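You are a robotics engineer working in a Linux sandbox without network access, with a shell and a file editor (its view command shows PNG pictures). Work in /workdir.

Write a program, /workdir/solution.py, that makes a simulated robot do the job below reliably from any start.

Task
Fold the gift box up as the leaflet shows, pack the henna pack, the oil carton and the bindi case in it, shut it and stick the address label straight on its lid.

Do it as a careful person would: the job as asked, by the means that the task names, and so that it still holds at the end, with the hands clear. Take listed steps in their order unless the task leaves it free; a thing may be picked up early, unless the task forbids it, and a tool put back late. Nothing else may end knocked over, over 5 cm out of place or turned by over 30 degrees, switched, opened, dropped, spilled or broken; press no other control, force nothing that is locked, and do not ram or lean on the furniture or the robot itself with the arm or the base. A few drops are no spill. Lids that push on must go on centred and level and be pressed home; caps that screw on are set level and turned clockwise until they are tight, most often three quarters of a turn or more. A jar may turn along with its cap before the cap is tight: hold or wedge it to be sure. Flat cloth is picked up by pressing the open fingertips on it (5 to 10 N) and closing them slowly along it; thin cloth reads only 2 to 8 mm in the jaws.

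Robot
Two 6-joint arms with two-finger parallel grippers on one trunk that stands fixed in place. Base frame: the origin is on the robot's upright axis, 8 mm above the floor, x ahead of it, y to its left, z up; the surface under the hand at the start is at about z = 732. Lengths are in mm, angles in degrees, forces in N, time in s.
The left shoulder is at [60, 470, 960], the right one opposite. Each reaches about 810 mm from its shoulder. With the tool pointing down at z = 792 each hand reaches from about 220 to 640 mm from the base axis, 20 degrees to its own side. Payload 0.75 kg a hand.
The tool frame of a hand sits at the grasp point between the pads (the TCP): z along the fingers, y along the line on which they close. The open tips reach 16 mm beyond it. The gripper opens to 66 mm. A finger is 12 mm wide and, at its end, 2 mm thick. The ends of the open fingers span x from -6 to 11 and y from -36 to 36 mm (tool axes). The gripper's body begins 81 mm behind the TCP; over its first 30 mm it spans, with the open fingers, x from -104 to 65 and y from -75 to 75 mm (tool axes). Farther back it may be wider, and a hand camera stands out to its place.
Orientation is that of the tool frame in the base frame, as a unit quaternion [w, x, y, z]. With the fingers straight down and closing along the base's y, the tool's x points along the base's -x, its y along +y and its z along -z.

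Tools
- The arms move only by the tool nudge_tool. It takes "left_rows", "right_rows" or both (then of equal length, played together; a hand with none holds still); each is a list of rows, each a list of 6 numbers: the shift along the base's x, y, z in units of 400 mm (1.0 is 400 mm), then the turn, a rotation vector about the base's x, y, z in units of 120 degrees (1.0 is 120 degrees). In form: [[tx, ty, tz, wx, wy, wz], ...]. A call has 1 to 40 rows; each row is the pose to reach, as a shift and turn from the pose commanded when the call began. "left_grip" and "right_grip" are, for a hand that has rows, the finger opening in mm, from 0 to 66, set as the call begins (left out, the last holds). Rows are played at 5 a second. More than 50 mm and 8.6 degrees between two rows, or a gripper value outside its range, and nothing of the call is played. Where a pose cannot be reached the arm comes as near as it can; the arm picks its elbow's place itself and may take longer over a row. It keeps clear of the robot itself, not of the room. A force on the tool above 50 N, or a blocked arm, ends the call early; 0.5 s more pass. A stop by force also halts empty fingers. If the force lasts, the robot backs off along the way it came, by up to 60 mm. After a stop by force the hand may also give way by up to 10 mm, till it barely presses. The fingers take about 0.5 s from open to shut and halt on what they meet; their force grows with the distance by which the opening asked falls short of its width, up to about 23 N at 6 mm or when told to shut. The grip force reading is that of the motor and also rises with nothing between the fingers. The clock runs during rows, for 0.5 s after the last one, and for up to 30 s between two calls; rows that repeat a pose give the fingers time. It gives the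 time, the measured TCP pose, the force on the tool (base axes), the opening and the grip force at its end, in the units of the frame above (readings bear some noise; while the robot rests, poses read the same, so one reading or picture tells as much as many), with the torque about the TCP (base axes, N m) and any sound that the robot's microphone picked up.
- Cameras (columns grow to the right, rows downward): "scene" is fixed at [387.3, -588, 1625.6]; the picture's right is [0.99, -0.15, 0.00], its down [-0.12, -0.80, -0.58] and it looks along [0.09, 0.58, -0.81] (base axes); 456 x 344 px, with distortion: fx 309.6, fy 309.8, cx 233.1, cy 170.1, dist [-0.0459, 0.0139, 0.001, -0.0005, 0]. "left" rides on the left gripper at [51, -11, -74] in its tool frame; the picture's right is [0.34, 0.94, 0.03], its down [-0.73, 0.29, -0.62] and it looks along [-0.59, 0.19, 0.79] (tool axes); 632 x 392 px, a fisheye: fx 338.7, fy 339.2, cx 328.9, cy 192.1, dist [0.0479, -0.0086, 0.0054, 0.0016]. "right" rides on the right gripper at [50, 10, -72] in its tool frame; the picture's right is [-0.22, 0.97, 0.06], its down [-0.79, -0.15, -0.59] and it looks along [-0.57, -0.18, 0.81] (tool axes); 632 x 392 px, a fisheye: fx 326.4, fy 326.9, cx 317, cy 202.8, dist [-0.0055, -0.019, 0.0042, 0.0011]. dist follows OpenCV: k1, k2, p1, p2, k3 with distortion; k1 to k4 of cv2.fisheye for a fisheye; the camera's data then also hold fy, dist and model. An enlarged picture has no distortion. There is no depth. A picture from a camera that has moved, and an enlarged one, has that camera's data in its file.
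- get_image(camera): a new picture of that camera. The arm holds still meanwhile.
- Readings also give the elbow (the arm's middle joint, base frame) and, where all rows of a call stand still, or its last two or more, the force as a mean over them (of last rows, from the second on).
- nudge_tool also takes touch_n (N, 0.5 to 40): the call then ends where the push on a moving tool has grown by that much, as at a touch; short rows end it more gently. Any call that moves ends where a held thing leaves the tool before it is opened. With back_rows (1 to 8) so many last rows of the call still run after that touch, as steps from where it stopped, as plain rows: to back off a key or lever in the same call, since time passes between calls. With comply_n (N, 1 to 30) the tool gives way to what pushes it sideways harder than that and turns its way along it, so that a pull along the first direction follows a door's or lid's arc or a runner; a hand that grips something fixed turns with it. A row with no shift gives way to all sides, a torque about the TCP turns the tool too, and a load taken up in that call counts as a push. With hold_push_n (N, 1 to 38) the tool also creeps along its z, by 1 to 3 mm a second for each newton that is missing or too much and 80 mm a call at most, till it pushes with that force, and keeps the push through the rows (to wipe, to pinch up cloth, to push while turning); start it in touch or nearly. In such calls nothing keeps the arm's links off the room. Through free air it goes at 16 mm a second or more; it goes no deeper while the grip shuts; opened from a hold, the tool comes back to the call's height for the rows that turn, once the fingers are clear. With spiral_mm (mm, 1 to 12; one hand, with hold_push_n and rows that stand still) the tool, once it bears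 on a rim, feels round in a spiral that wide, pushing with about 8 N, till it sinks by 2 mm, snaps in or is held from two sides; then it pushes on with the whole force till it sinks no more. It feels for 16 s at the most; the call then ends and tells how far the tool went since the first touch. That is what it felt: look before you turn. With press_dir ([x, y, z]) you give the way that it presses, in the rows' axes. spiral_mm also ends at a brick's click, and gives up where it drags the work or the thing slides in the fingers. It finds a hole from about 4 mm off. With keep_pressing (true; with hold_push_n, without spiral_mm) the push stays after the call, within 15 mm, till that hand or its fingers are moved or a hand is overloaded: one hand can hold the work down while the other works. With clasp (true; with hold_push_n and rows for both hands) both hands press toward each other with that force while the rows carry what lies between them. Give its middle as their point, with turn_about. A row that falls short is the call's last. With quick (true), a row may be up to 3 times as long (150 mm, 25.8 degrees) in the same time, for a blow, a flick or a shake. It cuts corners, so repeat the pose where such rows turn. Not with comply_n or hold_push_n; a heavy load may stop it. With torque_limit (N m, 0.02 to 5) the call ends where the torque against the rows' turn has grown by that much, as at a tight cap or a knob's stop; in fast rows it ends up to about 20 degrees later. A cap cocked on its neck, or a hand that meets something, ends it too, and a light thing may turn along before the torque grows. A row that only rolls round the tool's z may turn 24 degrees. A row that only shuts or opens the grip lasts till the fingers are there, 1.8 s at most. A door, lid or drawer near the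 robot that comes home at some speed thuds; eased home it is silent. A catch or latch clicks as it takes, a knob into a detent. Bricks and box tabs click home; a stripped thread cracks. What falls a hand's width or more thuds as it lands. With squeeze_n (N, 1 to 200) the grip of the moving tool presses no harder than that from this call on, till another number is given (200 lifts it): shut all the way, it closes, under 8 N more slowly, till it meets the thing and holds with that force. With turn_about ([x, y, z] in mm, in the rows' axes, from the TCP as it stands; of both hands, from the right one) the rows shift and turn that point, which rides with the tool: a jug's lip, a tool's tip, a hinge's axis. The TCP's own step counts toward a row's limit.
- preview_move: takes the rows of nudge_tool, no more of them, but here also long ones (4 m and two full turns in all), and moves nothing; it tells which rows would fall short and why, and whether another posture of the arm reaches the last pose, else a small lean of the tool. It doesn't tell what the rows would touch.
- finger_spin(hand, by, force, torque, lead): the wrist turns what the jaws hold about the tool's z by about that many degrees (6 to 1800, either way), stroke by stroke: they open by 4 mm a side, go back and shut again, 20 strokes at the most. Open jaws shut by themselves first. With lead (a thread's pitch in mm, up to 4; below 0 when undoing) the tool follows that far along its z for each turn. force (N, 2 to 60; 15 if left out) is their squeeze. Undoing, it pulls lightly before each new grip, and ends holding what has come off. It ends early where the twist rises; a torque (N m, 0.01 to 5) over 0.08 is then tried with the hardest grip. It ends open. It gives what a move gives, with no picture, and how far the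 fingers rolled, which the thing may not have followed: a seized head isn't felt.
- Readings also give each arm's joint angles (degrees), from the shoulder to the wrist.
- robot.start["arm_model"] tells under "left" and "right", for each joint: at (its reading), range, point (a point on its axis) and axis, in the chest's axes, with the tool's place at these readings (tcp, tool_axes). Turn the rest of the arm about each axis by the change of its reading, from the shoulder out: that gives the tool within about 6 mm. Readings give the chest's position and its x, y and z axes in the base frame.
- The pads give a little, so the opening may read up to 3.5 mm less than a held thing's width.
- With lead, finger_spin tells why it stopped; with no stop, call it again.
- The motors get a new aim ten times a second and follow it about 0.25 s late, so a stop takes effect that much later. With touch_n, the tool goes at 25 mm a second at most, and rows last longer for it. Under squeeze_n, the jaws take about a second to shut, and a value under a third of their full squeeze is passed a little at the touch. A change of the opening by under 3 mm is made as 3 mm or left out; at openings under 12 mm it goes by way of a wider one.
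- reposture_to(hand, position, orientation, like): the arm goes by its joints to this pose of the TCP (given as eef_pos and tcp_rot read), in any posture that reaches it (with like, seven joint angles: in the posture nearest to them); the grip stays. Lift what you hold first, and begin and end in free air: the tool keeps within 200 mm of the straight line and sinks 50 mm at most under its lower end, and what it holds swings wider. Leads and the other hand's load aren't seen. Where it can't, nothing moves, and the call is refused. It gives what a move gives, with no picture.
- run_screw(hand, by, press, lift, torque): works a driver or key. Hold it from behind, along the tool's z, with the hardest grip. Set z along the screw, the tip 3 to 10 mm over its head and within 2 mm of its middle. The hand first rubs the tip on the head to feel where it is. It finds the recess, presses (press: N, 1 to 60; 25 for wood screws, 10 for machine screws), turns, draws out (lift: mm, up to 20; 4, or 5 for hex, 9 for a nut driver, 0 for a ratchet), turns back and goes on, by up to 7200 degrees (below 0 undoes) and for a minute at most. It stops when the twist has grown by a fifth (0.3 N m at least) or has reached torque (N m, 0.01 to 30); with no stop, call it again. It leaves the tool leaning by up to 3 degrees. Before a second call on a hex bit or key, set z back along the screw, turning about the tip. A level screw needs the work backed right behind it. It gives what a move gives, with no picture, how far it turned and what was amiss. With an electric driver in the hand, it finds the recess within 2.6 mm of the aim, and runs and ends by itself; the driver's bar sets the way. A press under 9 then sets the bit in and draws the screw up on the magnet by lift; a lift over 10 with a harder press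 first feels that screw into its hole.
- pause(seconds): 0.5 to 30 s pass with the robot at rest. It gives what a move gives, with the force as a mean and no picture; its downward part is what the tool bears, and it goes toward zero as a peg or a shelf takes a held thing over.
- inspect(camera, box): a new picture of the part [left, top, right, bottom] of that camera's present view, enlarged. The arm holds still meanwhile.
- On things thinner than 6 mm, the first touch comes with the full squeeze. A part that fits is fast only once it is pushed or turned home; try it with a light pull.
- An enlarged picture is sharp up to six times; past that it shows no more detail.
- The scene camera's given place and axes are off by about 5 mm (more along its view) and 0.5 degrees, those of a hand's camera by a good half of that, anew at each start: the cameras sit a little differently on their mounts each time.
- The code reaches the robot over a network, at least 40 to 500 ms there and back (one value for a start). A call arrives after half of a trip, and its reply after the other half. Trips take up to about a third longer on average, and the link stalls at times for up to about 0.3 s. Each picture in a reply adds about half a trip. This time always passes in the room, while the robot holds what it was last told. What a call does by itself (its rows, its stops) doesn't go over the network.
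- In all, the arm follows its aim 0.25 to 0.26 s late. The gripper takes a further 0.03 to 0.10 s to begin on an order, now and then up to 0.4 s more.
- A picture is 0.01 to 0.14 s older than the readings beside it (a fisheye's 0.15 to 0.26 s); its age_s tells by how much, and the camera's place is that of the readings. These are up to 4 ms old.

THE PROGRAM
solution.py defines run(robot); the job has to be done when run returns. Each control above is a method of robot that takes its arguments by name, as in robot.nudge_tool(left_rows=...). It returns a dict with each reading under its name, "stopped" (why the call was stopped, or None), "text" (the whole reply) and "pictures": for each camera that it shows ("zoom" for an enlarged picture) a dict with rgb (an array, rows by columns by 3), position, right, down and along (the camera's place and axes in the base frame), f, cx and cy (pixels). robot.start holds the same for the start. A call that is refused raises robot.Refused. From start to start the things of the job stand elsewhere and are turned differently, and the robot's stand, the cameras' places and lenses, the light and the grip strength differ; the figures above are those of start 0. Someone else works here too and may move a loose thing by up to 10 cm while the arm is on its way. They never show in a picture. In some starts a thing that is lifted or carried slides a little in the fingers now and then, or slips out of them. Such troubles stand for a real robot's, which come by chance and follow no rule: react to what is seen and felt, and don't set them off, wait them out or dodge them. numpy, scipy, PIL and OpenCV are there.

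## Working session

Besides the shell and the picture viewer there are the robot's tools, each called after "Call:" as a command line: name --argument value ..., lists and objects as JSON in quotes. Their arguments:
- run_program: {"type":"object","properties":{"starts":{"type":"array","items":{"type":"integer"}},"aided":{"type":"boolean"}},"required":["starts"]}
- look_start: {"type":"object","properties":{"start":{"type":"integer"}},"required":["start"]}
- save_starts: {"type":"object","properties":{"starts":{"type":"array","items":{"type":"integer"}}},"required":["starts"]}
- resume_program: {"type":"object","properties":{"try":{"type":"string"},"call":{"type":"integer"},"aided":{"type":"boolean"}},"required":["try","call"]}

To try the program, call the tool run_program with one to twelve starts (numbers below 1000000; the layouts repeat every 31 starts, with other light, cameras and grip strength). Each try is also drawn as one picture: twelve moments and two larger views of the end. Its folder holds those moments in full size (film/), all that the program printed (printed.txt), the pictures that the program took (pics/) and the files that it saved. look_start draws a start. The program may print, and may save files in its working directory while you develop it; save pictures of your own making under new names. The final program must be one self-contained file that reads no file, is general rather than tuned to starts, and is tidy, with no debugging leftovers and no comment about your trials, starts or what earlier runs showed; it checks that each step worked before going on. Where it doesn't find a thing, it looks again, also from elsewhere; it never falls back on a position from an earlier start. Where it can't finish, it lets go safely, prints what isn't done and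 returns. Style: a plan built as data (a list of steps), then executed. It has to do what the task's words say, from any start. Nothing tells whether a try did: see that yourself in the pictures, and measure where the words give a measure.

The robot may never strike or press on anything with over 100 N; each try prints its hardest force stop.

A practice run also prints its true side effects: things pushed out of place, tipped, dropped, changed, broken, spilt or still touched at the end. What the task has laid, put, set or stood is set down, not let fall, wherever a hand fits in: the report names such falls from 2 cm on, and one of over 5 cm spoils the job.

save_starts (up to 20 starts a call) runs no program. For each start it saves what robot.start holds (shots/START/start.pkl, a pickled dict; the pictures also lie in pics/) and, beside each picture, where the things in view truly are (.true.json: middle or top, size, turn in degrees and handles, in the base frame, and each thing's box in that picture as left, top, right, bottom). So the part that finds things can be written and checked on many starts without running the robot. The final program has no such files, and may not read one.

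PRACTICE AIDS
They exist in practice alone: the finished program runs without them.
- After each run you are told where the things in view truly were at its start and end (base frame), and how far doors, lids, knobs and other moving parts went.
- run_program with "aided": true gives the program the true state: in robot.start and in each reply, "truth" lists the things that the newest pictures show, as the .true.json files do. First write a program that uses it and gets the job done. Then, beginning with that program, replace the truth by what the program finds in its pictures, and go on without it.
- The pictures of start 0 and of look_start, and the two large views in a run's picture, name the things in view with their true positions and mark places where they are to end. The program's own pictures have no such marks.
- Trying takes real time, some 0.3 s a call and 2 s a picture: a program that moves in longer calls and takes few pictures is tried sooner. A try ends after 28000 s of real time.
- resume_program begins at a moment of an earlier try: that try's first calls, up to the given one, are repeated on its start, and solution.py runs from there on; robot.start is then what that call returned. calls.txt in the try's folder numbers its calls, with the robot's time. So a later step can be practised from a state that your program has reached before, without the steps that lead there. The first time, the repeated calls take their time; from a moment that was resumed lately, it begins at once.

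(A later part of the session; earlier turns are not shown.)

View /workdir/pics/m.png

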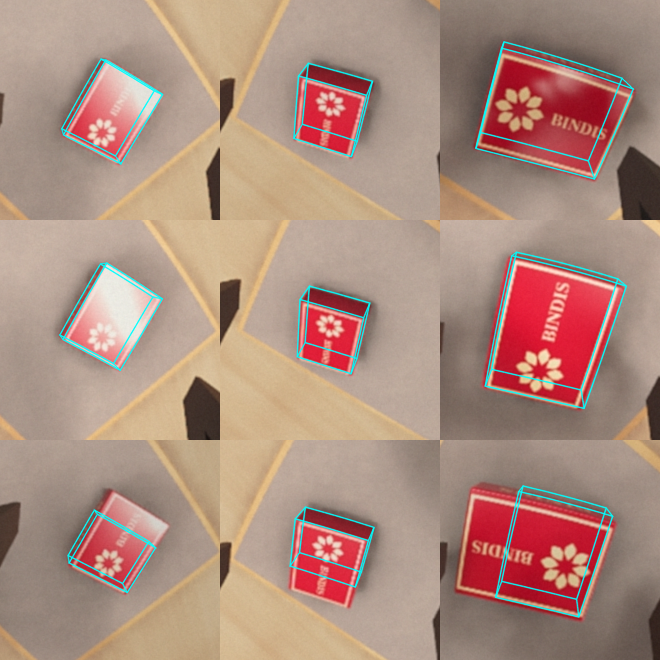

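```bash
cd /workdir && wc -l src/* && cat src/10_geometry.py src/20_motion.py
```

```text
  166 src/10_geometry.py
  204 src/20_motion.py
  190 src/30_vision.py
   40 src/35_model.py
  105 src/37_track.py
  101 src/38_things.py
   90 src/40_calibrate.py
   17 src/45_needs.py
  138 src/50_job.py
   96 src/52_look.py
   85 src/54_place.py
  277 src/56_fold.py
  214 src/60_pack.py
   72 src/65_label.py
   84 src/70_plan.py
 1879 total
"""Fold a roll-end gift box, pack three gifts in it, shut it and label its lid.

Lengths are in mm and angles in degrees. A pose is a pair (position, rotation matrix).
The box frame has its origin on the table under the middle of the box's floor,
x from the front wall to the back wall, y to the left and z up.
"""
import collections
import contextlib
import copy
import functools
import itertools
import re

import cv2
import numpy as np
from scipy import ndimage as ndi
from scipy.optimize import least_squares
from scipy.spatial.transform import Rotation

HANDS = ("left", "right")
SIDE = {"left": 1.0, "right": -1.0}
OTHER = {"left": "right", "right": "left"}


class Failed(Exception):
    """A step did not work and cannot be mended."""


# ---------------------------------------------------------------- geometry

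def vec(*values):
    return np.array(values, float)


def unit(v):
    return v / np.linalg.norm(v, axis=-1, keepdims=True)


def cos(angle):
    return np.cos(np.radians(angle))


def sin(angle):
    return np.sin(np.radians(angle))


def atan2(y, x):
    return np.degrees(np.arctan2(y, x))


def acos(c):
    return np.degrees(np.arccos(np.clip(c, -1, 1)))


def wrap(angle, period=360.0):
    return (angle + period / 2) % period - period / 2


def rx(a):
    return np.array([[1, 0, 0], [0, cos(a), -sin(a)], [0, sin(a), cos(a)]])


def ry(a):
    return np.array([[cos(a), 0, sin(a)], [0, 1, 0], [-sin(a), 0, cos(a)]])


def rz(a):
    return np.array([[cos(a), -sin(a), 0], [sin(a), cos(a), 0], [0, 0, 1]])


def turn_of(matrix):
    return Rotation.from_matrix(matrix).as_rotvec(degrees=True)


def matrix_of(turn):
    return Rotation.from_rotvec(turn, degrees=True).as_matrix()


def compose(a, b):
    return a[0] + a[1] @ b[0], a[1] @ b[1]


def invert(a):
    return -a[1].T @ a[0], a[1].T


def apply(pose, points):
    return np.asarray(points, float) @ pose[1].T + pose[0]


def blend(a, b, share):
    return a[0] + share * (b[0] - a[0]), matrix_of(share * turn_of(b[1] @ a[1].T)) @ a[1]


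def yaw_of(pose):
    return atan2(pose[1][1, 0], pose[1][0, 0])


def apart(a, b):
    return np.linalg.norm(a[0] - b[0]) + 2 * abs(wrap(yaw_of(a) - yaw_of(b)))


UP = vec(0, 0, 1)
DOWN = ry(180)

# ---------------------------------------------------------------- arm kinematics

UPPER_ARM, FOREARM, WRIST_TO_TCP, ELBOW_CRANK = 305.94, 300.0, 199.8, 11.31
TCP_TO_TIP = 16.0
JOINT_LOW = vec(-173, -100, 22, -173, 8, -173)
JOINT_HIGH = vec(173, 68, 174, 173, 123, 173)


def shoulder(hand):
    return vec(60, 470 * SIDE[hand], 960)


def chain(hand, q):
    """The TCP pose, and a point on each joint's axis and that axis."""
    s = -SIDE[hand]
    waist = rz(s * q[0])
    fore = waist @ ry(q[1] + q[2])
    rolled = fore @ rz(s * q[3])
    tool = rolled @ ry(q[4]) @ rz(s * q[5])
    root = shoulder(hand)
    elbow = root + waist @ ry(q[1] + ELBOW_CRANK)[:, 2] * UPPER_ARM
    wrist = elbow + fore[:, 2] * FOREARM
    points = np.array([root, root, elbow, wrist, wrist, wrist])
    axes = np.array([s * UP, waist[:, 1], waist[:, 1], s * fore[:, 2], rolled[:, 1], s * tool[:, 2]])
    return (wrist + tool[:, 2] * WRIST_TO_TCP, tool), points, axes


def forward(hand, q):
    return chain(hand, q)[0]


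def inverse(hand, pose):
    """Joint angles, elbow up, for a TCP pose."""
    s = -SIDE[hand]
    w = pose[0] - pose[1][:, 2] * WRIST_TO_TCP - shoulder(hand)
    bearing, reach = atan2(w[1], w[0]), np.linalg.norm(w)
    lift = acos((UPPER_ARM ** 2 + reach ** 2 - FOREARM ** 2) / (2 * UPPER_ARM * reach))
    bend = acos((reach ** 2 - UPPER_ARM ** 2 - FOREARM ** 2) / (2 * UPPER_ARM * FOREARM))
    upper = atan2(np.hypot(w[0], w[1]), w[2]) - lift - ELBOW_CRANK
    elbow = bend + ELBOW_CRANK
    m = (rz(bearing) @ ry(upper + elbow)).T @ pose[1]
    return vec(s * bearing, upper, elbow, s * atan2(m[1, 2], m[0, 2]), acos(m[2, 2]), s * atan2(m[2, 1], -m[2, 0]))


def gravity_load(hand, q):
    """Rough torque of the arm's own weight on each joint, in N m."""
    (_, tool), points, axes = chain(hand, q)
    root, elbow, wrist = points[0], points[2], points[3]
    links = ((0.8, root + 0.7 * (elbow - root), 2), (0.75, elbow + 0.6 * (wrist - elbow), 3),
             (0.9, wrist + tool @ vec(-12, 0, 90), 6))
    load = np.zeros(6)
    for mass, centre, n in links:
        lever = centre - points[:n]
        load[:n] += 0.00981 * mass * (lever[:, 0] * axes[:n, 1] - lever[:, 1] * axes[:n, 0])
    return load


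def read_pose(reply, hand):
    w, x, y, z = reply[hand + "_tcp_rot"]
    return vec(*reply[hand + "_eef_pos"]), Rotation.from_quat([x, y, z, w]).as_matrix()


# ---------------------------------------------------------------- motion

# Boxes round the fingers, the rail, the camera, its mount and the wrist, in the fingertips' frame.
HAND_PARTS = np.array([((-19, -50, -40), (16, 50, 0)), ((-29, -61, -90), (27, 61, -40)), ((-38, -78, -120), (20, 78, -90)),
                       ((35, -30, -125), (65, 30, -86)), ((-110, -24, -155), (-40, 24, -110)), ((-32, -32, -245), (32, 32, -120))])
BODY = np.array([(x, y, z) for y in range(-660, 661, 15)
                 for x, z in ((80, 888), (110, 888), (140, 888), (171, 888), (171, 860), (171, 830), (171, 800))], float)


def clearance(tip, points, load=0.0):
    """How far a hand, with a load of that length across its fingertips, keeps from the nearest of some points."""
    parts = np.concatenate([HAND_PARTS, [((-load / 2 - 5, -25, -30), (load / 2 + 5, 25, 20))]]) if load else HAND_PARTS
    points = apply(invert(tip), points)[:, None]
    return np.maximum(parts[:, 0] - points, points - parts[:, 1]).max(-1).min()


def finger_shapes(width):
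    """Points round each finger, in the fingertips' frame."""
    ends = [[(x, y + width / 2, z) for x in xs for y in (-1, thick)] for xs, thick, z in (((-6, 11), 3, 1), ((-25, 19), 24, -55))]
    points = np.linspace(*ends, 5).reshape(-1, 3)
    return points, points * (1, -1, 1)


class Arm:
    """One arm: where its fingertips truly are, and what to command to get them somewhere."""

    SAG = vec(0, -0.15, -0.13, -0.55, -0.4, 0)
    FRICTION = vec(0.28, 0.7, 0.38, 0.1, 0.1, 0.3)
    COMPLIANCE = vec(0.6, 0.21, 0.26, 0.85, 0.5, 1.5)
    push = np.zeros(3)
    lead = np.zeros(6)
    trims = 12

    def __init__(self, hand, reply):
        self.hand = hand
        self.offset, self.flex, self.shift = np.zeros(6), np.zeros(6), np.zeros(3)
        self.sag, self.friction = self.SAG.copy(), self.FRICTION.copy()
        self.heading = np.zeros(6)
        self.history = []
        self.read(reply)
        self.aim = self.q.copy()
        self.command = forward(hand, self.motor_angles(self.q, self.heading))[0], DOWN

    def read(self, reply):
        self.q = inverse(self.hand, read_pose(reply, self.hand))
        self.width = reply[self.hand + "_width"]

    def tip_at(self, q):
        p, r = forward(self.hand, q + self.offset + self.flex * gravity_load(self.hand, q))
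        return p + self.shift + TCP_TO_TIP * r[:, 2], r

    @property
    def tip(self):
        return self.tip_at(self.q)

    @property
    def goal(self):
        return self.tip_at(self.aim)

    def joints_for(self, tip):
        q = inverse(self.hand, (tip[0] - self.shift - TCP_TO_TIP * tip[1][:, 2], tip[1])) - self.offset
        return q - self.flex * gravity_load(self.hand, q - self.flex * gravity_load(self.hand, q))

    def reaches(self, tip, margin=0.0):
        q = self.joints_for(tip)
        return bool(np.all(q > JOINT_LOW + margin) and np.all(q < JOINT_HIGH - margin))

    def within_reach(self, tip):
        """A pose itself or, if it lies just past a joint's limit, its place at the nearest attitude that the arm can take."""
        def misfit(q):
            position, rotation = self.tip_at(q)
            return np.r_[10 * (position - tip[0]), turn_of(rotation @ tip[1].T)]

        if self.reaches(tip):
            return tip
        limits = JOINT_LOW + 0.1, JOINT_HIGH - 0.1
        fit = least_squares(misfit, np.clip(self.joints_for(tip), *limits), bounds=limits, max_nfev=30)
        if np.linalg.norm(fit.fun) > 6:
            raise Failed(f"the {self.hand} hand cannot reach along its path")
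        return self.tip_at(fit.x)

    def motor_angles(self, q, heading):
        return q + self.sag * gravity_load(self.hand, q) + self.friction * heading

    def rows_for(self, steps):
        """Rows that lead the joints by their sag, their friction and the push wanted at each pose."""
        origin, rows = self.command, []
        for tip, self.push in steps:
            q = self.joints_for(tip)
            _, points, axes = chain(self.hand, q)
            lead = self.COMPLIANCE * np.sum(np.cross(tip[0] - points, self.push) * axes, 1) / 1000
            self.heading = np.clip(self.heading + (q + lead - self.aim - self.lead) / 0.1, -1, 1)
            self.aim, self.lead = q, lead
            wanted = forward(self.hand, self.motor_angles(q, self.heading) + lead)
            stride = np.linalg.norm(wanted[0] - self.command[0]) / 48, np.linalg.norm(turn_of(wanted[1] @ self.command[1].T)) / 8.3
            self.command = blend(self.command, wanted, 1 / max(1, *stride))
            rows.append(np.r_[(self.command[0] - origin[0]) / 400, turn_of(self.command[1] @ origin[1].T) / 120].tolist())
        return rows

    def halt(self):
        """After a stop the robot commands the pose at which the arm stays where it is."""
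        self.command = forward(self.hand, self.q + 0.85 * self.sag * gravity_load(self.hand, self.q))
        self.aim, self.push, self.lead, self.heading, self.trims = self.q, np.zeros(3), np.zeros(6), np.zeros(6), 1

    def trim(self):
        """After a move through free air: correct the command's zero by the running mean of the misses."""
        implied = forward(self.hand, self.motor_angles(self.q, self.heading))
        self.trims = self.trims + 1 if np.linalg.norm(implied[0] - self.command[0]) < 6 else 1
        self.command = blend(self.command, implied, 1 / self.trims)

    def remember(self):
        self.history.append((self.command, self.q, self.heading, gravity_load(self.hand, self.q)))

    def learn_servo(self):
        """Fit sag, friction and the command's zero to the moves remembered in free air."""
        spread = np.r_[[6.0] * 3, [0.3] * 3, 0.001, 0.02, 0.02, 0.1, 0.1, 0.001, 0.3 * self.FRICTION]

        def misfit(x):
            errors = [inverse(self.hand, (p + x[:3], r @ matrix_of(x[3:6]))) - q
                      - (self.SAG + x[6:12]) * load - (self.FRICTION + x[12:]) * heading
                      for (p, r), q, heading, load in self.history]
            return np.r_[(np.array(errors) / vec(0.08, 0.2, 0.2, 0.2, 0.2, 0.2)).ravel(), x / spread]

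        x = least_squares(misfit, np.zeros(18), loss="soft_l1", max_nfev=8).x
        self.command = self.command[0] + x[:3], self.command[1] @ matrix_of(x[3:6])
        self.sag, self.friction = self.SAG + x[6:12], self.FRICTION + x[12:]
        self.history = []


class Rig:
    """Both arms, the cameras and the microphone."""

    heard_click = False

    def __init__(self, robot):
        self.robot = robot
        self.reply = robot.start
        self.arms = {hand: Arm(hand, robot.start) for hand in HANDS}
        self.mounts = {hand: compose(invert(self.arms[hand].tip), camera_pose(robot.start["pictures"][hand]))
                       for hand in HANDS}
        self.given_mounts = dict(self.mounts)

    def spread(self, paths, speed):
        """Each hand's waypoints as one (pose, push) for each row."""
        tips = {hand: [(self.arms[hand].goal, self.arms[hand].push)] for hand in paths}
        for leg in range(max(len(path) for path in paths.values())):
            ends = {}
            for hand, path in paths.items():
                position, rotation, push = (*path[min(leg, len(path) - 1)], np.zeros(3))[:3]
                ends[hand] = *tips[hand][-1], (position, rotation), push
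            count = max(max(np.linalg.norm(b[0] - a[0]) / min(speed / 5, 32), np.linalg.norm(g - f) / 5,
                            np.linalg.norm(turn_of(b[1] @ a[1].T)) / min(speed / 10, 5.5)) for a, f, b, g in ends.values())
            count = max(1, int(np.ceil(count - 1e-3)))
            for hand, (a, f, b, g) in ends.items():
                tips[hand] += [(self.arms[hand].within_reach(blend(a, b, t)), f + t * (g - f)) for t in np.arange(1, count + 1) / count]
        return {hand: poses[1:] for hand, poses in tips.items()}

    def move(self, paths, speed=100.0, grips=None, dwell=0, **options):
        """Lead the fingertips through (position, rotation[, push]) at `speed` mm/s; two paths go in step."""
        tips = {hand: poses + poses[-1:] * dwell for hand, poses in self.spread(paths, speed).items()}
        for first in range(0, len(next(iter(tips.values()))), 40):
            call = {hand + "_rows": self.arms[hand].rows_for(poses[first:first + 40]) for hand, poses in tips.items()}
            call.update({hand + "_grip": float(width) for hand, width in (grips or {}).items() if first == 0})
            self.play(dict(call, **options))
            if self.reply["stopped"]:
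                rest = {hand: [(*arm.goal, arm.push)] for hand, arm in self.arms.items()}
                for arm in self.arms.values():
                    arm.halt()
                if "left the tool" not in self.reply["stopped"]:
                    raise Failed("a hand ran into something")
                row = first + int(re.search(r"\d+", self.reply["stopped"]).group())
                rest.update({hand: [(*pose, push) for pose, push in poses[min(row, len(poses)) - 1:]] for hand, poses in tips.items()})
                return self.move(rest, speed, grips, **options)

    def would_reach(self, hand, pose):
        """Ask the robot whether a hand can go straight to a pose."""
        arm = copy.copy(self.arms[hand])
        if not arm.reaches(pose[:2], 2):
            return False
        rows = arm.rows_for(self.spread({hand: [pose]}, 150)[hand])
        return "fall short" not in self.robot.preview_move(**{hand + "_rows": rows})["text"]

    def play(self, call):
        self.reply = self.robot.nudge_tool(**call)
        for arm in self.arms.values():
            arm.read(self.reply)
        self.heard_click |= "click" in self.reply["text"]
        if "out of reach" in self.reply["text"]:
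            raise Failed("a pose was out of reach")

    def grip(self, hand, width, **options):
        self.move({hand: [(*self.arms[hand].goal, self.arms[hand].push)]}, grips={hand: width}, dwell=3, **options)
        return self.arms[hand].width

    def look(self, camera):
        picture = self.robot.get_image(camera=camera)["pictures"][camera]
        pose = compose(self.arms[camera].tip, self.mounts[camera]) if camera in HANDS else camera_pose(picture)
        view = View(picture, pose)
        for arm in self.arms.values():
            for finger in finger_shapes(arm.width):
                view.hide(apply(arm.tip, finger))
        return view
```

```bash
cd /workdir && cat src/45_needs.py src/50_job.py src/52_look.py
```

```text
# ---------------------------------------------------------------- what each stage asks of the box's place

# In the box's frame: the outlines that must clear the gift board and the taller label feeder, the points that must lie
# on the table, and the farthest place of a wrist (of the nearer hand, if none is named). Then the box's x and y ranges.
Needs = collections.namedtuple("Needs", "low high footing hand wrist xs ys")
TABLE_SLANT = 14  # the most by which the table's edge, which the blank clears at first, is taken to run askew
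FLOOR = both_halves([(-46, 82), (46, 82)])
AROUND_WALLS = both_halves([(-100, 150), (60, 150)])
AROUND_BLANK = [(-115, -200), (-80, -272), (20, -272), (40, -232), (125, -215), (135, -150), (250, -130),
                (250, 130), (135, 150), (125, 215), (30, 260), (-45, 260), (-115, 200)]
FOR_FOLDING = Needs(OUTLINE, AROUND_BLANK, [(-113, 29), (-113, -29), (-30, -205)], None, (115, 66, 195), (369, 380), (-100, 100))
FOR_LEFT_WALL = Needs([(-46, -82), (46, -82), (46, 195), (0, 215), (-45, 215)], AROUND_WALLS,
                      FLOOR + [(-30, 205)], "right", (-55, 85, 280), (360, 390), (-100, 100))
FOR_PACKING = Needs(both_halves([(-46, 85), (52, 95)]), AROUND_WALLS, FLOOR, "left", (-57, -25, 300), (362, 385), (-60, 40))
FOR_SHUTTING = Needs(FLOOR, AROUND_WALLS, FLOOR, None, (0, 90, 280), (362, 380), (-45, 45))


# ---------------------------------------------------------------- moves in the box's frame

MIRROR = {"left": np.eye(3), "right": np.diag([1.0, -1, 1])}
NO_PUSH = (0, 0, 0)
GRASP_HEIGHT = 5.0
GENTLE_GRIP = 3.5
KEPT_SHARE = 0.6  # of the angle at which a crease was held
LID_MIDDLE, LID_HEIGHT = 2.0, 52.5


def attitude(back=0.0, out=0.0, roll=0.0):
    """A left hand that leans toward the box's front and to its own side.

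    At roll 0 it closes along y, at roll -90 along x with its camera on the outer side.
    """
    return matrix_of([-out, -back, 0]) @ rz(roll) @ DOWN


def at(point, rotation, finger=(0, 0, 0), push=NO_PUSH):
    """The waypoint that puts a spot on the fingertips at a point, pushing there."""
    return vec(*point) - rotation @ vec(*finger), rotation, vec(*push)


def nearer_hand(pose):
    return "left" if pose[0][1] > 0 else "right"


def each(hands):
    return (hands,) if hands in HANDS else hands


def sweep(first, last, step=10.0):
    return np.linspace(first, last, int(np.ceil(abs(last - first) / step)) + 1)


class Hinge:
    """A crease through a point; its panel points one way when flat and another when folded square."""

    def __init__(self, point, flat, square=(0, 0, 1)):
        self.point, self.flat, self.square = vec(*point), vec(*flat), vec(*square)

    def along(self, angle):
        return self.flat * cos(angle) + self.square * sin(angle)

    def onward(self, angle):
        return self.along(angle + 90)

    def behind(self, angle, radius, depth=CARD / 2):
        return self.point + radius * self.along(angle) - depth * self.onward(angle)


class Job:
    """The robot at work. Waypoints are written for the left hand and mirrored for the right one."""

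    def __init__(self, rig):
        self.rig, self.arms = rig, rig.arms
        self.box = self.first_place = None
        self.angles = dict.fromkeys(PANELS, 0.0)
        self.things = {}
        self.clicked = set()
        self.slides, self.stroke_length, self.firmness = 0, np.inf, 1.0
        self.clings = self.pressed_home = False

    @property
    def near(self):
        return nearer_hand(self.box)

    def placed(self, hand, waypoint, frame=None):
        m, frame, (position, rotation, push) = MIRROR[hand], frame or self.box, waypoint
        return *compose(frame, (m @ position, m @ rotation @ m)), frame[1] @ m @ push

    def move(self, hands, path, speed=100.0, grip=None, dwell=0, frame=None, **options):
        """Follow waypoints. A hand that holds the box down braces it against the other hand's push."""
        paths = {hand: [self.placed(hand, waypoint, frame) for waypoint in path] for hand in each(hands)}
        grips = None if grip is None else dict.fromkeys(paths, grip)
        for hand, arm in self.arms.items():
            if hand not in paths and arm.push[2] < -20:
                paths[hand] = [(*arm.goal, vec(*-0.7 * push[:2], arm.push[2])) for _, _, push in paths[OTHER[hand]]]
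        self.rig.move(paths, speed, grips, dwell, **options)

    def unplaced(self, hand, pose, frame=None):
        m, (position, rotation) = MIRROR[hand], compose(invert(frame or self.box), pose)
        return m @ position, m @ rotation @ m

    def where(self, hand, finger=(0, 0, 0)):
        return apply(self.unplaced(hand, self.arms[hand].tip), finger)

    def wait(self, seconds):
        self.rig.robot.pause(seconds=seconds)

    def rise(self, hand, height):
        position, rotation = self.unplaced(hand, self.arms[hand].goal)
        if position[2] < height:
            self.move(hand, [at(position, rotation), at((*position[:2], height), rotation)], 120)

    def stand_by(self, hand, roll=-90):
        self.rise(hand, 75)
        self.move(hand, [at((-15, 175, 125), attitude(10, 20, roll))], 150)
        self.arms[hand].trim()

    def is_free(self, hand, tip):
        return self.arms[hand].reaches(tip, 4) and clearance(tip, BODY) > 13

    def can_follow(self, hand, path, frame=None):
        return all(self.is_free(hand, self.placed(hand, waypoint, frame)[:2]) for waypoint in path)

    def obstacles(self):
        """Points on the robot's body and on the box."""
        poses = panel_poses(self.angles).values()
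        return np.vstack([BODY] + [apply(compose(self.box, pose), points[::2]) for pose, (points, _) in zip(poses, Edges.RIMS)])

    def travel(self, hand, target, height, grip=None, load=0.0):
        """Go by the joints from above where the hand is to above a pose, over whatever is in the way."""
        arm, top, obstacles = self.arms[hand], self.box[0][2] + height, self.obstacles()
        ends = [arm.joints_for((vec(*position[:2], max(position[2], top)), rotation)) for position, rotation in (arm.goal, target[:2])]
        path = [arm.tip_at(q) for q in np.linspace(*ends, int(np.abs(ends[1] - ends[0]).max() / 5) + 2)]
        for position, rotation in path:
            position[2] = max(position[2], top)
            while clearance((position, rotation), obstacles, load) < 10:
                position[2] += 10
        for (position, rotation), z in zip(path, ndi.maximum_filter1d([position[2] for position, _ in path], 3)):
            if arm.reaches((vec(*position[:2], z), rotation), 1):
                position[2] = z
        self.rig.move({hand: path}, 160, None if grip is None else {hand: grip})

    def rest(self, hands):
        for hand in each(hands):
            self.travel(hand, rest_pose(hand), 110)

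    def draw_back(self):
        """Let go, and take each hand out of the work along its fingers."""
        for hand, arm in self.arms.items():
            position, rotation = arm.tip
            for distance, grips in ((3, None), (4, {hand: min(66, arm.width + 20)}), (45, None)):
                pose = position - distance * rotation[:, 2], rotation
                if arm.reaches(pose):
                    self.rig.move({hand: [pose]}, 60, grips, 1, squeeze_n=200)

    # ------------------------------------------------------------ looking

    def calibrate(self):
        """Learn both arms' errors and the table's height from pictures of the flat blank."""
        rig = self.rig
        blank = find_blank(rig)
        rig.move({hand: [rest_pose(hand)] for hand in HANDS}, 160)
        shots = {hand: survey_blank(rig, hand, blank) for hand in HANDS}
        if min(map(len, shots.values())) < 7:
            raise Failed("too few pictures show the flat box")
        blank, misses = solve_calibration(rig, shots, blank)
        log("calibration", [len(s) for s in shots.values()], misses.round(1), blank[0], yaw_of(blank))  # DEV
        if np.sum(misses > 1.8) > 3:
            raise Failed("the pictures of the flat box disagree")
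        for arm in self.arms.values():
            arm.learn_servo()
        self.box = self.first_place = blank

    def look_round(self, hand, target, distance):
        """Pictures of a place, each from as new a direction as the arm allows."""
        arm, obstacles, choices, rays = self.arms[hand], self.obstacles(), [], [vec(0, 0, 1)]
        bearing = atan2(*(target - shoulder(hand))[1::-1])
        for lean, tilt, roll in itertools.product(range(-30, 50, 15), range(-30, 31, 15), (-110, -70, -30, 10, 50, 90)):
            tip = viewpoint(self.rig, hand, target, rz(bearing) @ ry(lean) @ rx(tilt) @ rz(roll * SIDE[hand]) @ DOWN, distance)
            q, ray = arm.joints_for(tip), unit(target - compose(tip, self.rig.mounts[hand])[0])
            if (ray[2] < -0.72 and tip[0][2] > self.box[0][2] + 105 and abs(q[3]) < 80
                    and arm.reaches(tip, 9) and clearance(tip, obstacles) > 30):
                choices.append((tip, q, ray))
        while choices:
            merits = [min(45, *(acos(ray @ other) for other in rays)) - 0.3 * acos(-ray[2]) - 0.06 * np.abs(q - arm.q).sum()
                      for _, q, ray in choices]
            tip, _, ray = choices.pop(int(np.argmax(merits)))
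            rays.append(ray)
            self.travel(hand, tip, 105, grip=66)
            self.rig.move({hand: [tip]})
            yield self.rig.look(hand)

    def overview(self, hand, y):
        """Two pictures of the table on a hand's own side."""
        self.rest(hand)
        views = []
        for x, lean in ((250, 22), (380, 8)):
            self.rig.move({hand: [(vec(x, y * SIDE[hand], 1030), rz(-20 * SIDE[hand]) @ ry(lean) @ DOWN)]}, 160, {hand: 66}, 1)
            views.append(self.rig.look(hand))
        return views

    def likely_places(self, hand, name):
        """Where a thing was last seen, where a gift shows on the board, then where pictures from above suggest it."""
        if name in self.things:
            yield self.things.pop(name).pose[0]
        size, bottom = USUAL_SIZES[name], self.box[0][2] + {BOARD: 0, LABEL: FEEDER_HEIGHT}.get(name, USUAL_SIZES[BOARD][2])
        if name not in (BOARD, LABEL):
            board = self.things[BOARD].pose[0]
            yield search_block(itertools.islice(self.look_round(hand, board, 270), 3), name, size, bottom, board, 120).pose[0]
        for y in (340, 220, 430):
            yield search_block(self.overview(hand, y), name, size, bottom, (430, (y - 40) * SIDE[hand]), 280).pose[0]

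    def find(self, name):
        hand = "right" if name == LABEL else "left"
        for place in self.likely_places(hand, name):
            views = []
            for view in itertools.islice(self.look_round(hand, place, 300 if name == BOARD else 210), 3):
                views.append(view)
                block = len(views) > 1 and match_block(views, name, self.box[0][2], place)
                if block:
                    self.things[name] = block
                    return block
        raise Failed(f"the {name} is nowhere to be seen")

    def survey(self, expected):
        """Learn the box's place and its panels' angles from both sides and from the front; gives the pictures."""
        ranges = {name: (0, 92 if name == "lid" else 110) if name in expected else (angle - 10, angle + 10)
                  for name, angle in self.angles.items()
                  if name in expected or (name in ("front", "back", "lid") and self.angles["back"] > 30)}
        angles = dict(self.angles, **expected)
        for hand in sorted(HANDS, key=lambda hand: -self.where(hand)[2]):
            self.stand_by(hand)
        self.rig.move({hand: [arm.goal] for hand, arm in self.arms.items()}, grips=dict.fromkeys(HANDS, 66), dwell=1)
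        views = [self.rig.look(hand) for hand in HANDS]
        for hand in (self.near, OTHER[self.near]):
            self.move(hand, [at((-60, 45, 150), attitude(18, 5, -25))], 150, dwell=1)
            views.append(self.rig.look(hand))
            self.stand_by(hand)
            box, seen = track_box(views, self.box if len(views) == 3 else search_box(views, self.box, angles), angles, ranges)
            evidence = agreement(views, box, seen)
            log('  survey', len(views), '%.0f of %d' % (evidence.sum(), np.count_nonzero(evidence)))  # DEV
            if evidence.sum() > (0.35 if len(views) == 3 else 0.05) * np.count_nonzero(evidence):
                self.box, self.angles = box, seen
                return views
        raise Failed("the box does not look as it should")

    def stands(self, expected, slack):
        """Whether panels are seen at the angles expected."""
        self.survey(expected)
        return all(abs(self.angles[name] - angle) <= slack for name, angle in expected.items())
```

```bash
cd /workdir && cat src/54_place.py src/70_plan.py && cat dev/full.py
```

```text
    # ------------------------------------------------------------ making room

    def room(self, pose, low, high):
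        """How far two sets of points in the box's frame keep from the gift board and from the label feeder."""
        board, feeder = self.things[BOARD], compose(self.things[LABEL].pose, (vec(32, 0, 0), np.eye(3)))
        return min((np.abs(apply(compose(invert(other), pose), points)) - half)[:, :2].max(1).min()
                   for other, half, points in ((board.pose, board.size / 2 + BOARD_RIM, low), (feeder, vec(71, 60, 0), high)))

    def better_place(self, needs):
        """A clearly better place for the box than its present one, or None. A blank that is hard to slide gets more leeway."""
        low, high = (np.vstack([edge_points(outline, 10)[0] * share for share in (0.6, 1)]) for outline in (needs.low, needs.high))
        footing = [(x, y, 0) for x, y in needs.footing]
        inland = np.array([rz(slant)[:, 0] for slant in sweep(-TABLE_SLANT, TABLE_SLANT, 1)]).T
        table_edges = (apply(self.first_place, edge_points(OUTLINE, 5)[0]) @ inland).min(0)

        def cost(pose):
            (x, y, _), yaw, hand = pose[0], yaw_of(pose), needs.hand or nearer_hand(pose)
            stretch = np.linalg.norm(apply(pose, MIRROR[hand] @ needs.wrist) - shoulder(hand))
            overhang = (table_edges - apply(pose, footing) @ inland).max()
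            faults = ((needs.xs[0] - x, 2.5), (x - needs.xs[1], 0.4), (needs.ys[0] - y, 1.5), (y - needs.ys[1], 1.5), (abs(y), 0.05),
                      (abs(yaw), 0.5), (abs(yaw + 2) - 6, 3), (stretch - 565, 1.5), (overhang - 3, 2.5),
                      (14 - self.room(pose, low, high), 3))
            return sum(weight * max(0, fault) for fault, weight in faults)

        places = itertools.product(range(339, 406, 6), range(-100, 101, 5), (-12, -8, -4, 0, 4))
        best = min(((vec(x, y, self.box[0][2]), rz(yaw)) for x, y, yaw in places),
                   key=lambda pose: cost(pose) + 0.1 * abs(pose[0][0] - 375))
        log('  place', best[0], round(yaw_of(best)), 'cost %.0f now %.0f' % (cost(best), cost(self.box)))  # DEV
        return best if cost(best) + 16 + (0 if self.clicked else 2 * self.slides ** 2) < cost(self.box) else None

    def make_room(self, needs):
        self.survey({})
        start, place = self.box, self.better_place(needs)
        if place:
            (self.drag_box if self.clicked else self.slide_blank)(place)
            self.survey({})
            self.clings |= apart(start, self.box) < 0.35 * apart(start, place)

    def drag_box(self, place):
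        """Draw the box to a place by a finished side wall."""
        hand = nearer_hand(blend(self.box, place, 0.5)) if "left" in self.clicked else "right"
        waypoint = self.take_wall(hand, 31)
        self.move(hand, [waypoint], 50, dwell=1, frame=place)
        self.box = place
        self.free_wall(hand)

    def slide_blank(self, place):
        """Slide the flat blank by the roomiest way: under the fingertips or, if it clings to the table, by two notches.

        Once the fingertips have dug in, the way is gone in short strokes.
        """
        start, rim = self.box, edge_points(OUTLINE, 8)[0]
        corners = [blend(start, place, 0.5)] + [(vec(a[0][0], b[0][1], a[0][2]), turned[1])
                                                for a, b in ((start, place), (place, start)) for turned in (start, place)]
        ways = [[blend(a, b, t) for a, b in ((start, corner), (corner, place)) for t in (0.25, 0.5, 0.75, 1)] for corner in corners]
        way = max(ways, key=lambda way: min(8, *(self.room(pose, rim, rim) for pose in way)))

        def spot(hand, pose, point, force):
            """The hand leans so that the arm stays stretched: a folded arm digs its fingertips in as they slide."""
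            point, r, _ = self.placed(hand, at(point, attitude(roll=70)), pose)
            ray = (point - shoulder(hand)) * (1, 1, 0)
            r = matrix_of(np.interp(np.linalg.norm(ray), (510, 650, 730), (8, -29, -44)) * np.cross(UP, unit(ray))) @ r
            return at(point - min(r[2] @ (x, y, 0) for x in (-5, 10) for y in (-2, 2)) * UP, r, push=-force * UP)

        def both(spots, speed, **options):
            self.rig.move({hand: [spot(hand, *values) for values in spots] for hand in HANDS}, speed, **options)

        def stroke(first, poses):
            both([(first, landing, 0), (first, landing, force), (first, seat, force)], 30)
            both([(pose, seat, force) for pose in poses] + [(poses[-1], seat, share * force) for share in (1, 0.8, 0.6, 0.4, 0.2, 0)], 45)
            both([(poses[-1], seat + z * UP, 0) for z in (1, 2, 3, 7)], 100)

        landing, seat, force = (vec(109, 104, 0), vec(105.5, 88, 0), 5) if self.clings else (vec(30, 125, CARD), vec(30, 125, CARD), 8)
        both([(start, landing + z * UP, 0) for z in (105, 9)], 150, grips=dict.fromkeys(HANDS, 0))
        try:
            while way:
                count = max(1, sum(apart(self.box, pose) < self.stroke_length for pose in way))
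                stroke(self.box, way[:count])
                self.box, way = way[count - 1], way[count:]
        except Failed:
            self.stroke_length = min(26, 0.7 * self.stroke_length)
            raise
        both([(place, seat + 72 * UP, 0)], 100)
        self.slides += 1


# ---------------------------------------------------------------- the plan

Step = collections.namedtuple("Step", "title action check tries", defaults=(3,))


def make_plan(job):
    def find(name):
        return Step(f"find the {name}", lambda: job.find(name), lambda: name in job.things, 2)

    def place(title, needs):
        return Step(f"make room to {title}", lambda: job.make_room(needs), lambda: not job.better_place(needs), 8)

    def fold(title, action, angle, slack, *panels):
        return Step(title, action, lambda: job.stands(dict.fromkeys(panels, angle), slack), 5)

    def ears(side):
        return fold(f"fold in the {side} ears", lambda: job.fold_ears(side), 96, 16, f"{side} back ear", f"{side} front ear")

    def pack(name, *slot):
        return Step(f"pack the {name}", lambda: job.pack(name, slot), lambda: job.packed(name), 4)

    return [
        Step("find the flat box", job.calibrate, lambda: job.box is not None),
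        find(BOARD),
        find(LABEL),
        place("fold", FOR_FOLDING),
        fold("raise the front wall", job.raise_front, 42, 25, "front"),
        fold("crease the front wall", job.crease_front, 84, 16, "front"),
        fold("raise the back wall", job.raise_back, 62, 22, "back"),
        fold("crease the back wall", job.crease_back, 84, 16, "back"),
        ears("left"),
        ears("right"),
        fold("square the front and back walls", job.square_walls, 86, 12, "front", "back"),
        fold("raise the right side wall", lambda: job.raise_side("right"), 48, 20, "right outer"),
        Step("roll in the right side wall", job.roll_right_side, lambda: job.side_locked("right")),
        place("fold the left side wall", FOR_LEFT_WALL),
        fold("raise the left side wall", lambda: job.raise_side("left"), 48, 20, "left outer"),
        Step("roll in the left side wall", job.roll_left_side, lambda: job.side_locked("left")),
        fold("press the side walls home", lambda: job.pin_wall(HANDS), 90, 13, "left outer", "right outer"),
        place("pack", FOR_PACKING),
        pack(HENNA, 29, 0, -90, 28, 0),
        pack(OIL, -2, -34, -90, 11, 0),
        pack(BINDI, -19, 38, -180, -7, 12),
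        place("shut the lid", FOR_SHUTTING),
        fold("bend the lid's wings", job.bend_wings, 76, 15, "left wing", "right wing"),
        fold("crease the lid's wings", job.crease_wings, 90, 17, "left wing", "right wing"),
        fold("bend the tuck flap", job.bend_flap, 60, 16, "flap"),
        Step("shut the lid", job.shut_lid, job.is_shut, 2),
        Step("peel the label off its feeder", job.peel_label, job.holds_label),
        Step("stick the label on the lid", job.stick_label, job.label_sits, 1),
    ]


def carry_out(job, step):
    for _ in range(step.tries):
        try:
            step.action()
        except Failed as trouble:
            print(f"Trouble at '{step.title}': {trouble}.")
            log('TROUBLE', traceback.format_exc())  # DEV
            job.draw_back()
        if step.check():
            return
        log('CHECK FAILED', step.title)  # DEV
    raise Failed("its check failed")


def run(robot):
    job = Job(Rig(robot))
    plan = make_plan(job)
    try:
        while plan:
            carry_out(job, plan[0])
            plan.pop(0)
        print("The box is folded, packed, shut and labelled.")
    except (Failed, robot.Refused) as trouble:
        print(f"Could not {plan[0].title}: {trouble}. Not done: {'; '.join(step.title for step in plan)}.")
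        with contextlib.suppress(Failed, robot.Refused):
            job.draw_back()
    if job.box:
        with contextlib.suppress(Failed, robot.Refused):
            job.rest(HANDS)
FIRST,STOP=None,{}
def tbox(): return true_box(Dev.truth,Dev.fresh,Dev.truth['gift box']['centre'][2]-1.5)
_survey=Job.survey
def _s(job,expected):
    q=Dev.quiet; Dev.quiet=True
    try: return _survey(job,expected)
    finally:
        Dev.quiet=q
        if 'gift box' in Dev.truth:
            b,A=tbox(); b=compose(job.G,b)
            log('  seen',job.box[0][:2].round(),'%.1f'%yaw_of(job.box),'err',(job.box[0]-b[0])[:2].round(1),'%.1f'%(yaw_of(job.box)-yaw_of(b)),' '.join('%s %.0f/%.0f'%(SHORT[TNAME[k]],v,A.get(k,-99)) for k,v in job.angles.items() if k in TNAME and (k in expected or abs(v-A.get(k,v))>4)))
        else: log('  seen',job.box[0][:2].round(),'%.1f'%yaw_of(job.box),' '.join('%s %.0f'%(SHORT[TNAME[k]],v) for k,v in job.angles.items() if k in expected or k in('front','back','lid')))
Job.survey=_s
_find=Job.find
def _f(job,name):
    q=Dev.quiet; Dev.quiet=True
    try: b=_find(job,name)
    finally: Dev.quiet=q
    if name in Dev.truth:
        t=true_block(name); p=compose(job.G,t.pose); log('  found',name,'err',apply(invert(p),b.pose[0]).round(1),'%.1f'%wrap(yaw_of(b.pose)-yaw_of(p),180),(b.size-t.size).round(1))
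    return b
Job.find=_f
def experiment(job):
    plan=make_plan(job); Dev.quiet=not hasattr(job,'step')
    for i in range(getattr(job,'step',0) if FIRST is None else FIRST,STOP.get(getattr(job,"step",0),len(plan))):
        job.step=i; checkpoint('s%d'%i); log('####',i,plan[i].title)
        try: carry_out(job,plan[i])
        except Failed as e:
            log('FAILED',i,traceback.format_exc()); print('FAILED',i,e)
            if job.box: snap('failed')
            return
        if i==0:
            Dev.quiet=False
            if Dev.truth: job.G=compose(job.box,invert(tbox()[0]))
    job.step=i+1; checkpoint('s%d'%(i+1)); snap('end'); job.rest(HANDS); print('OK')
```

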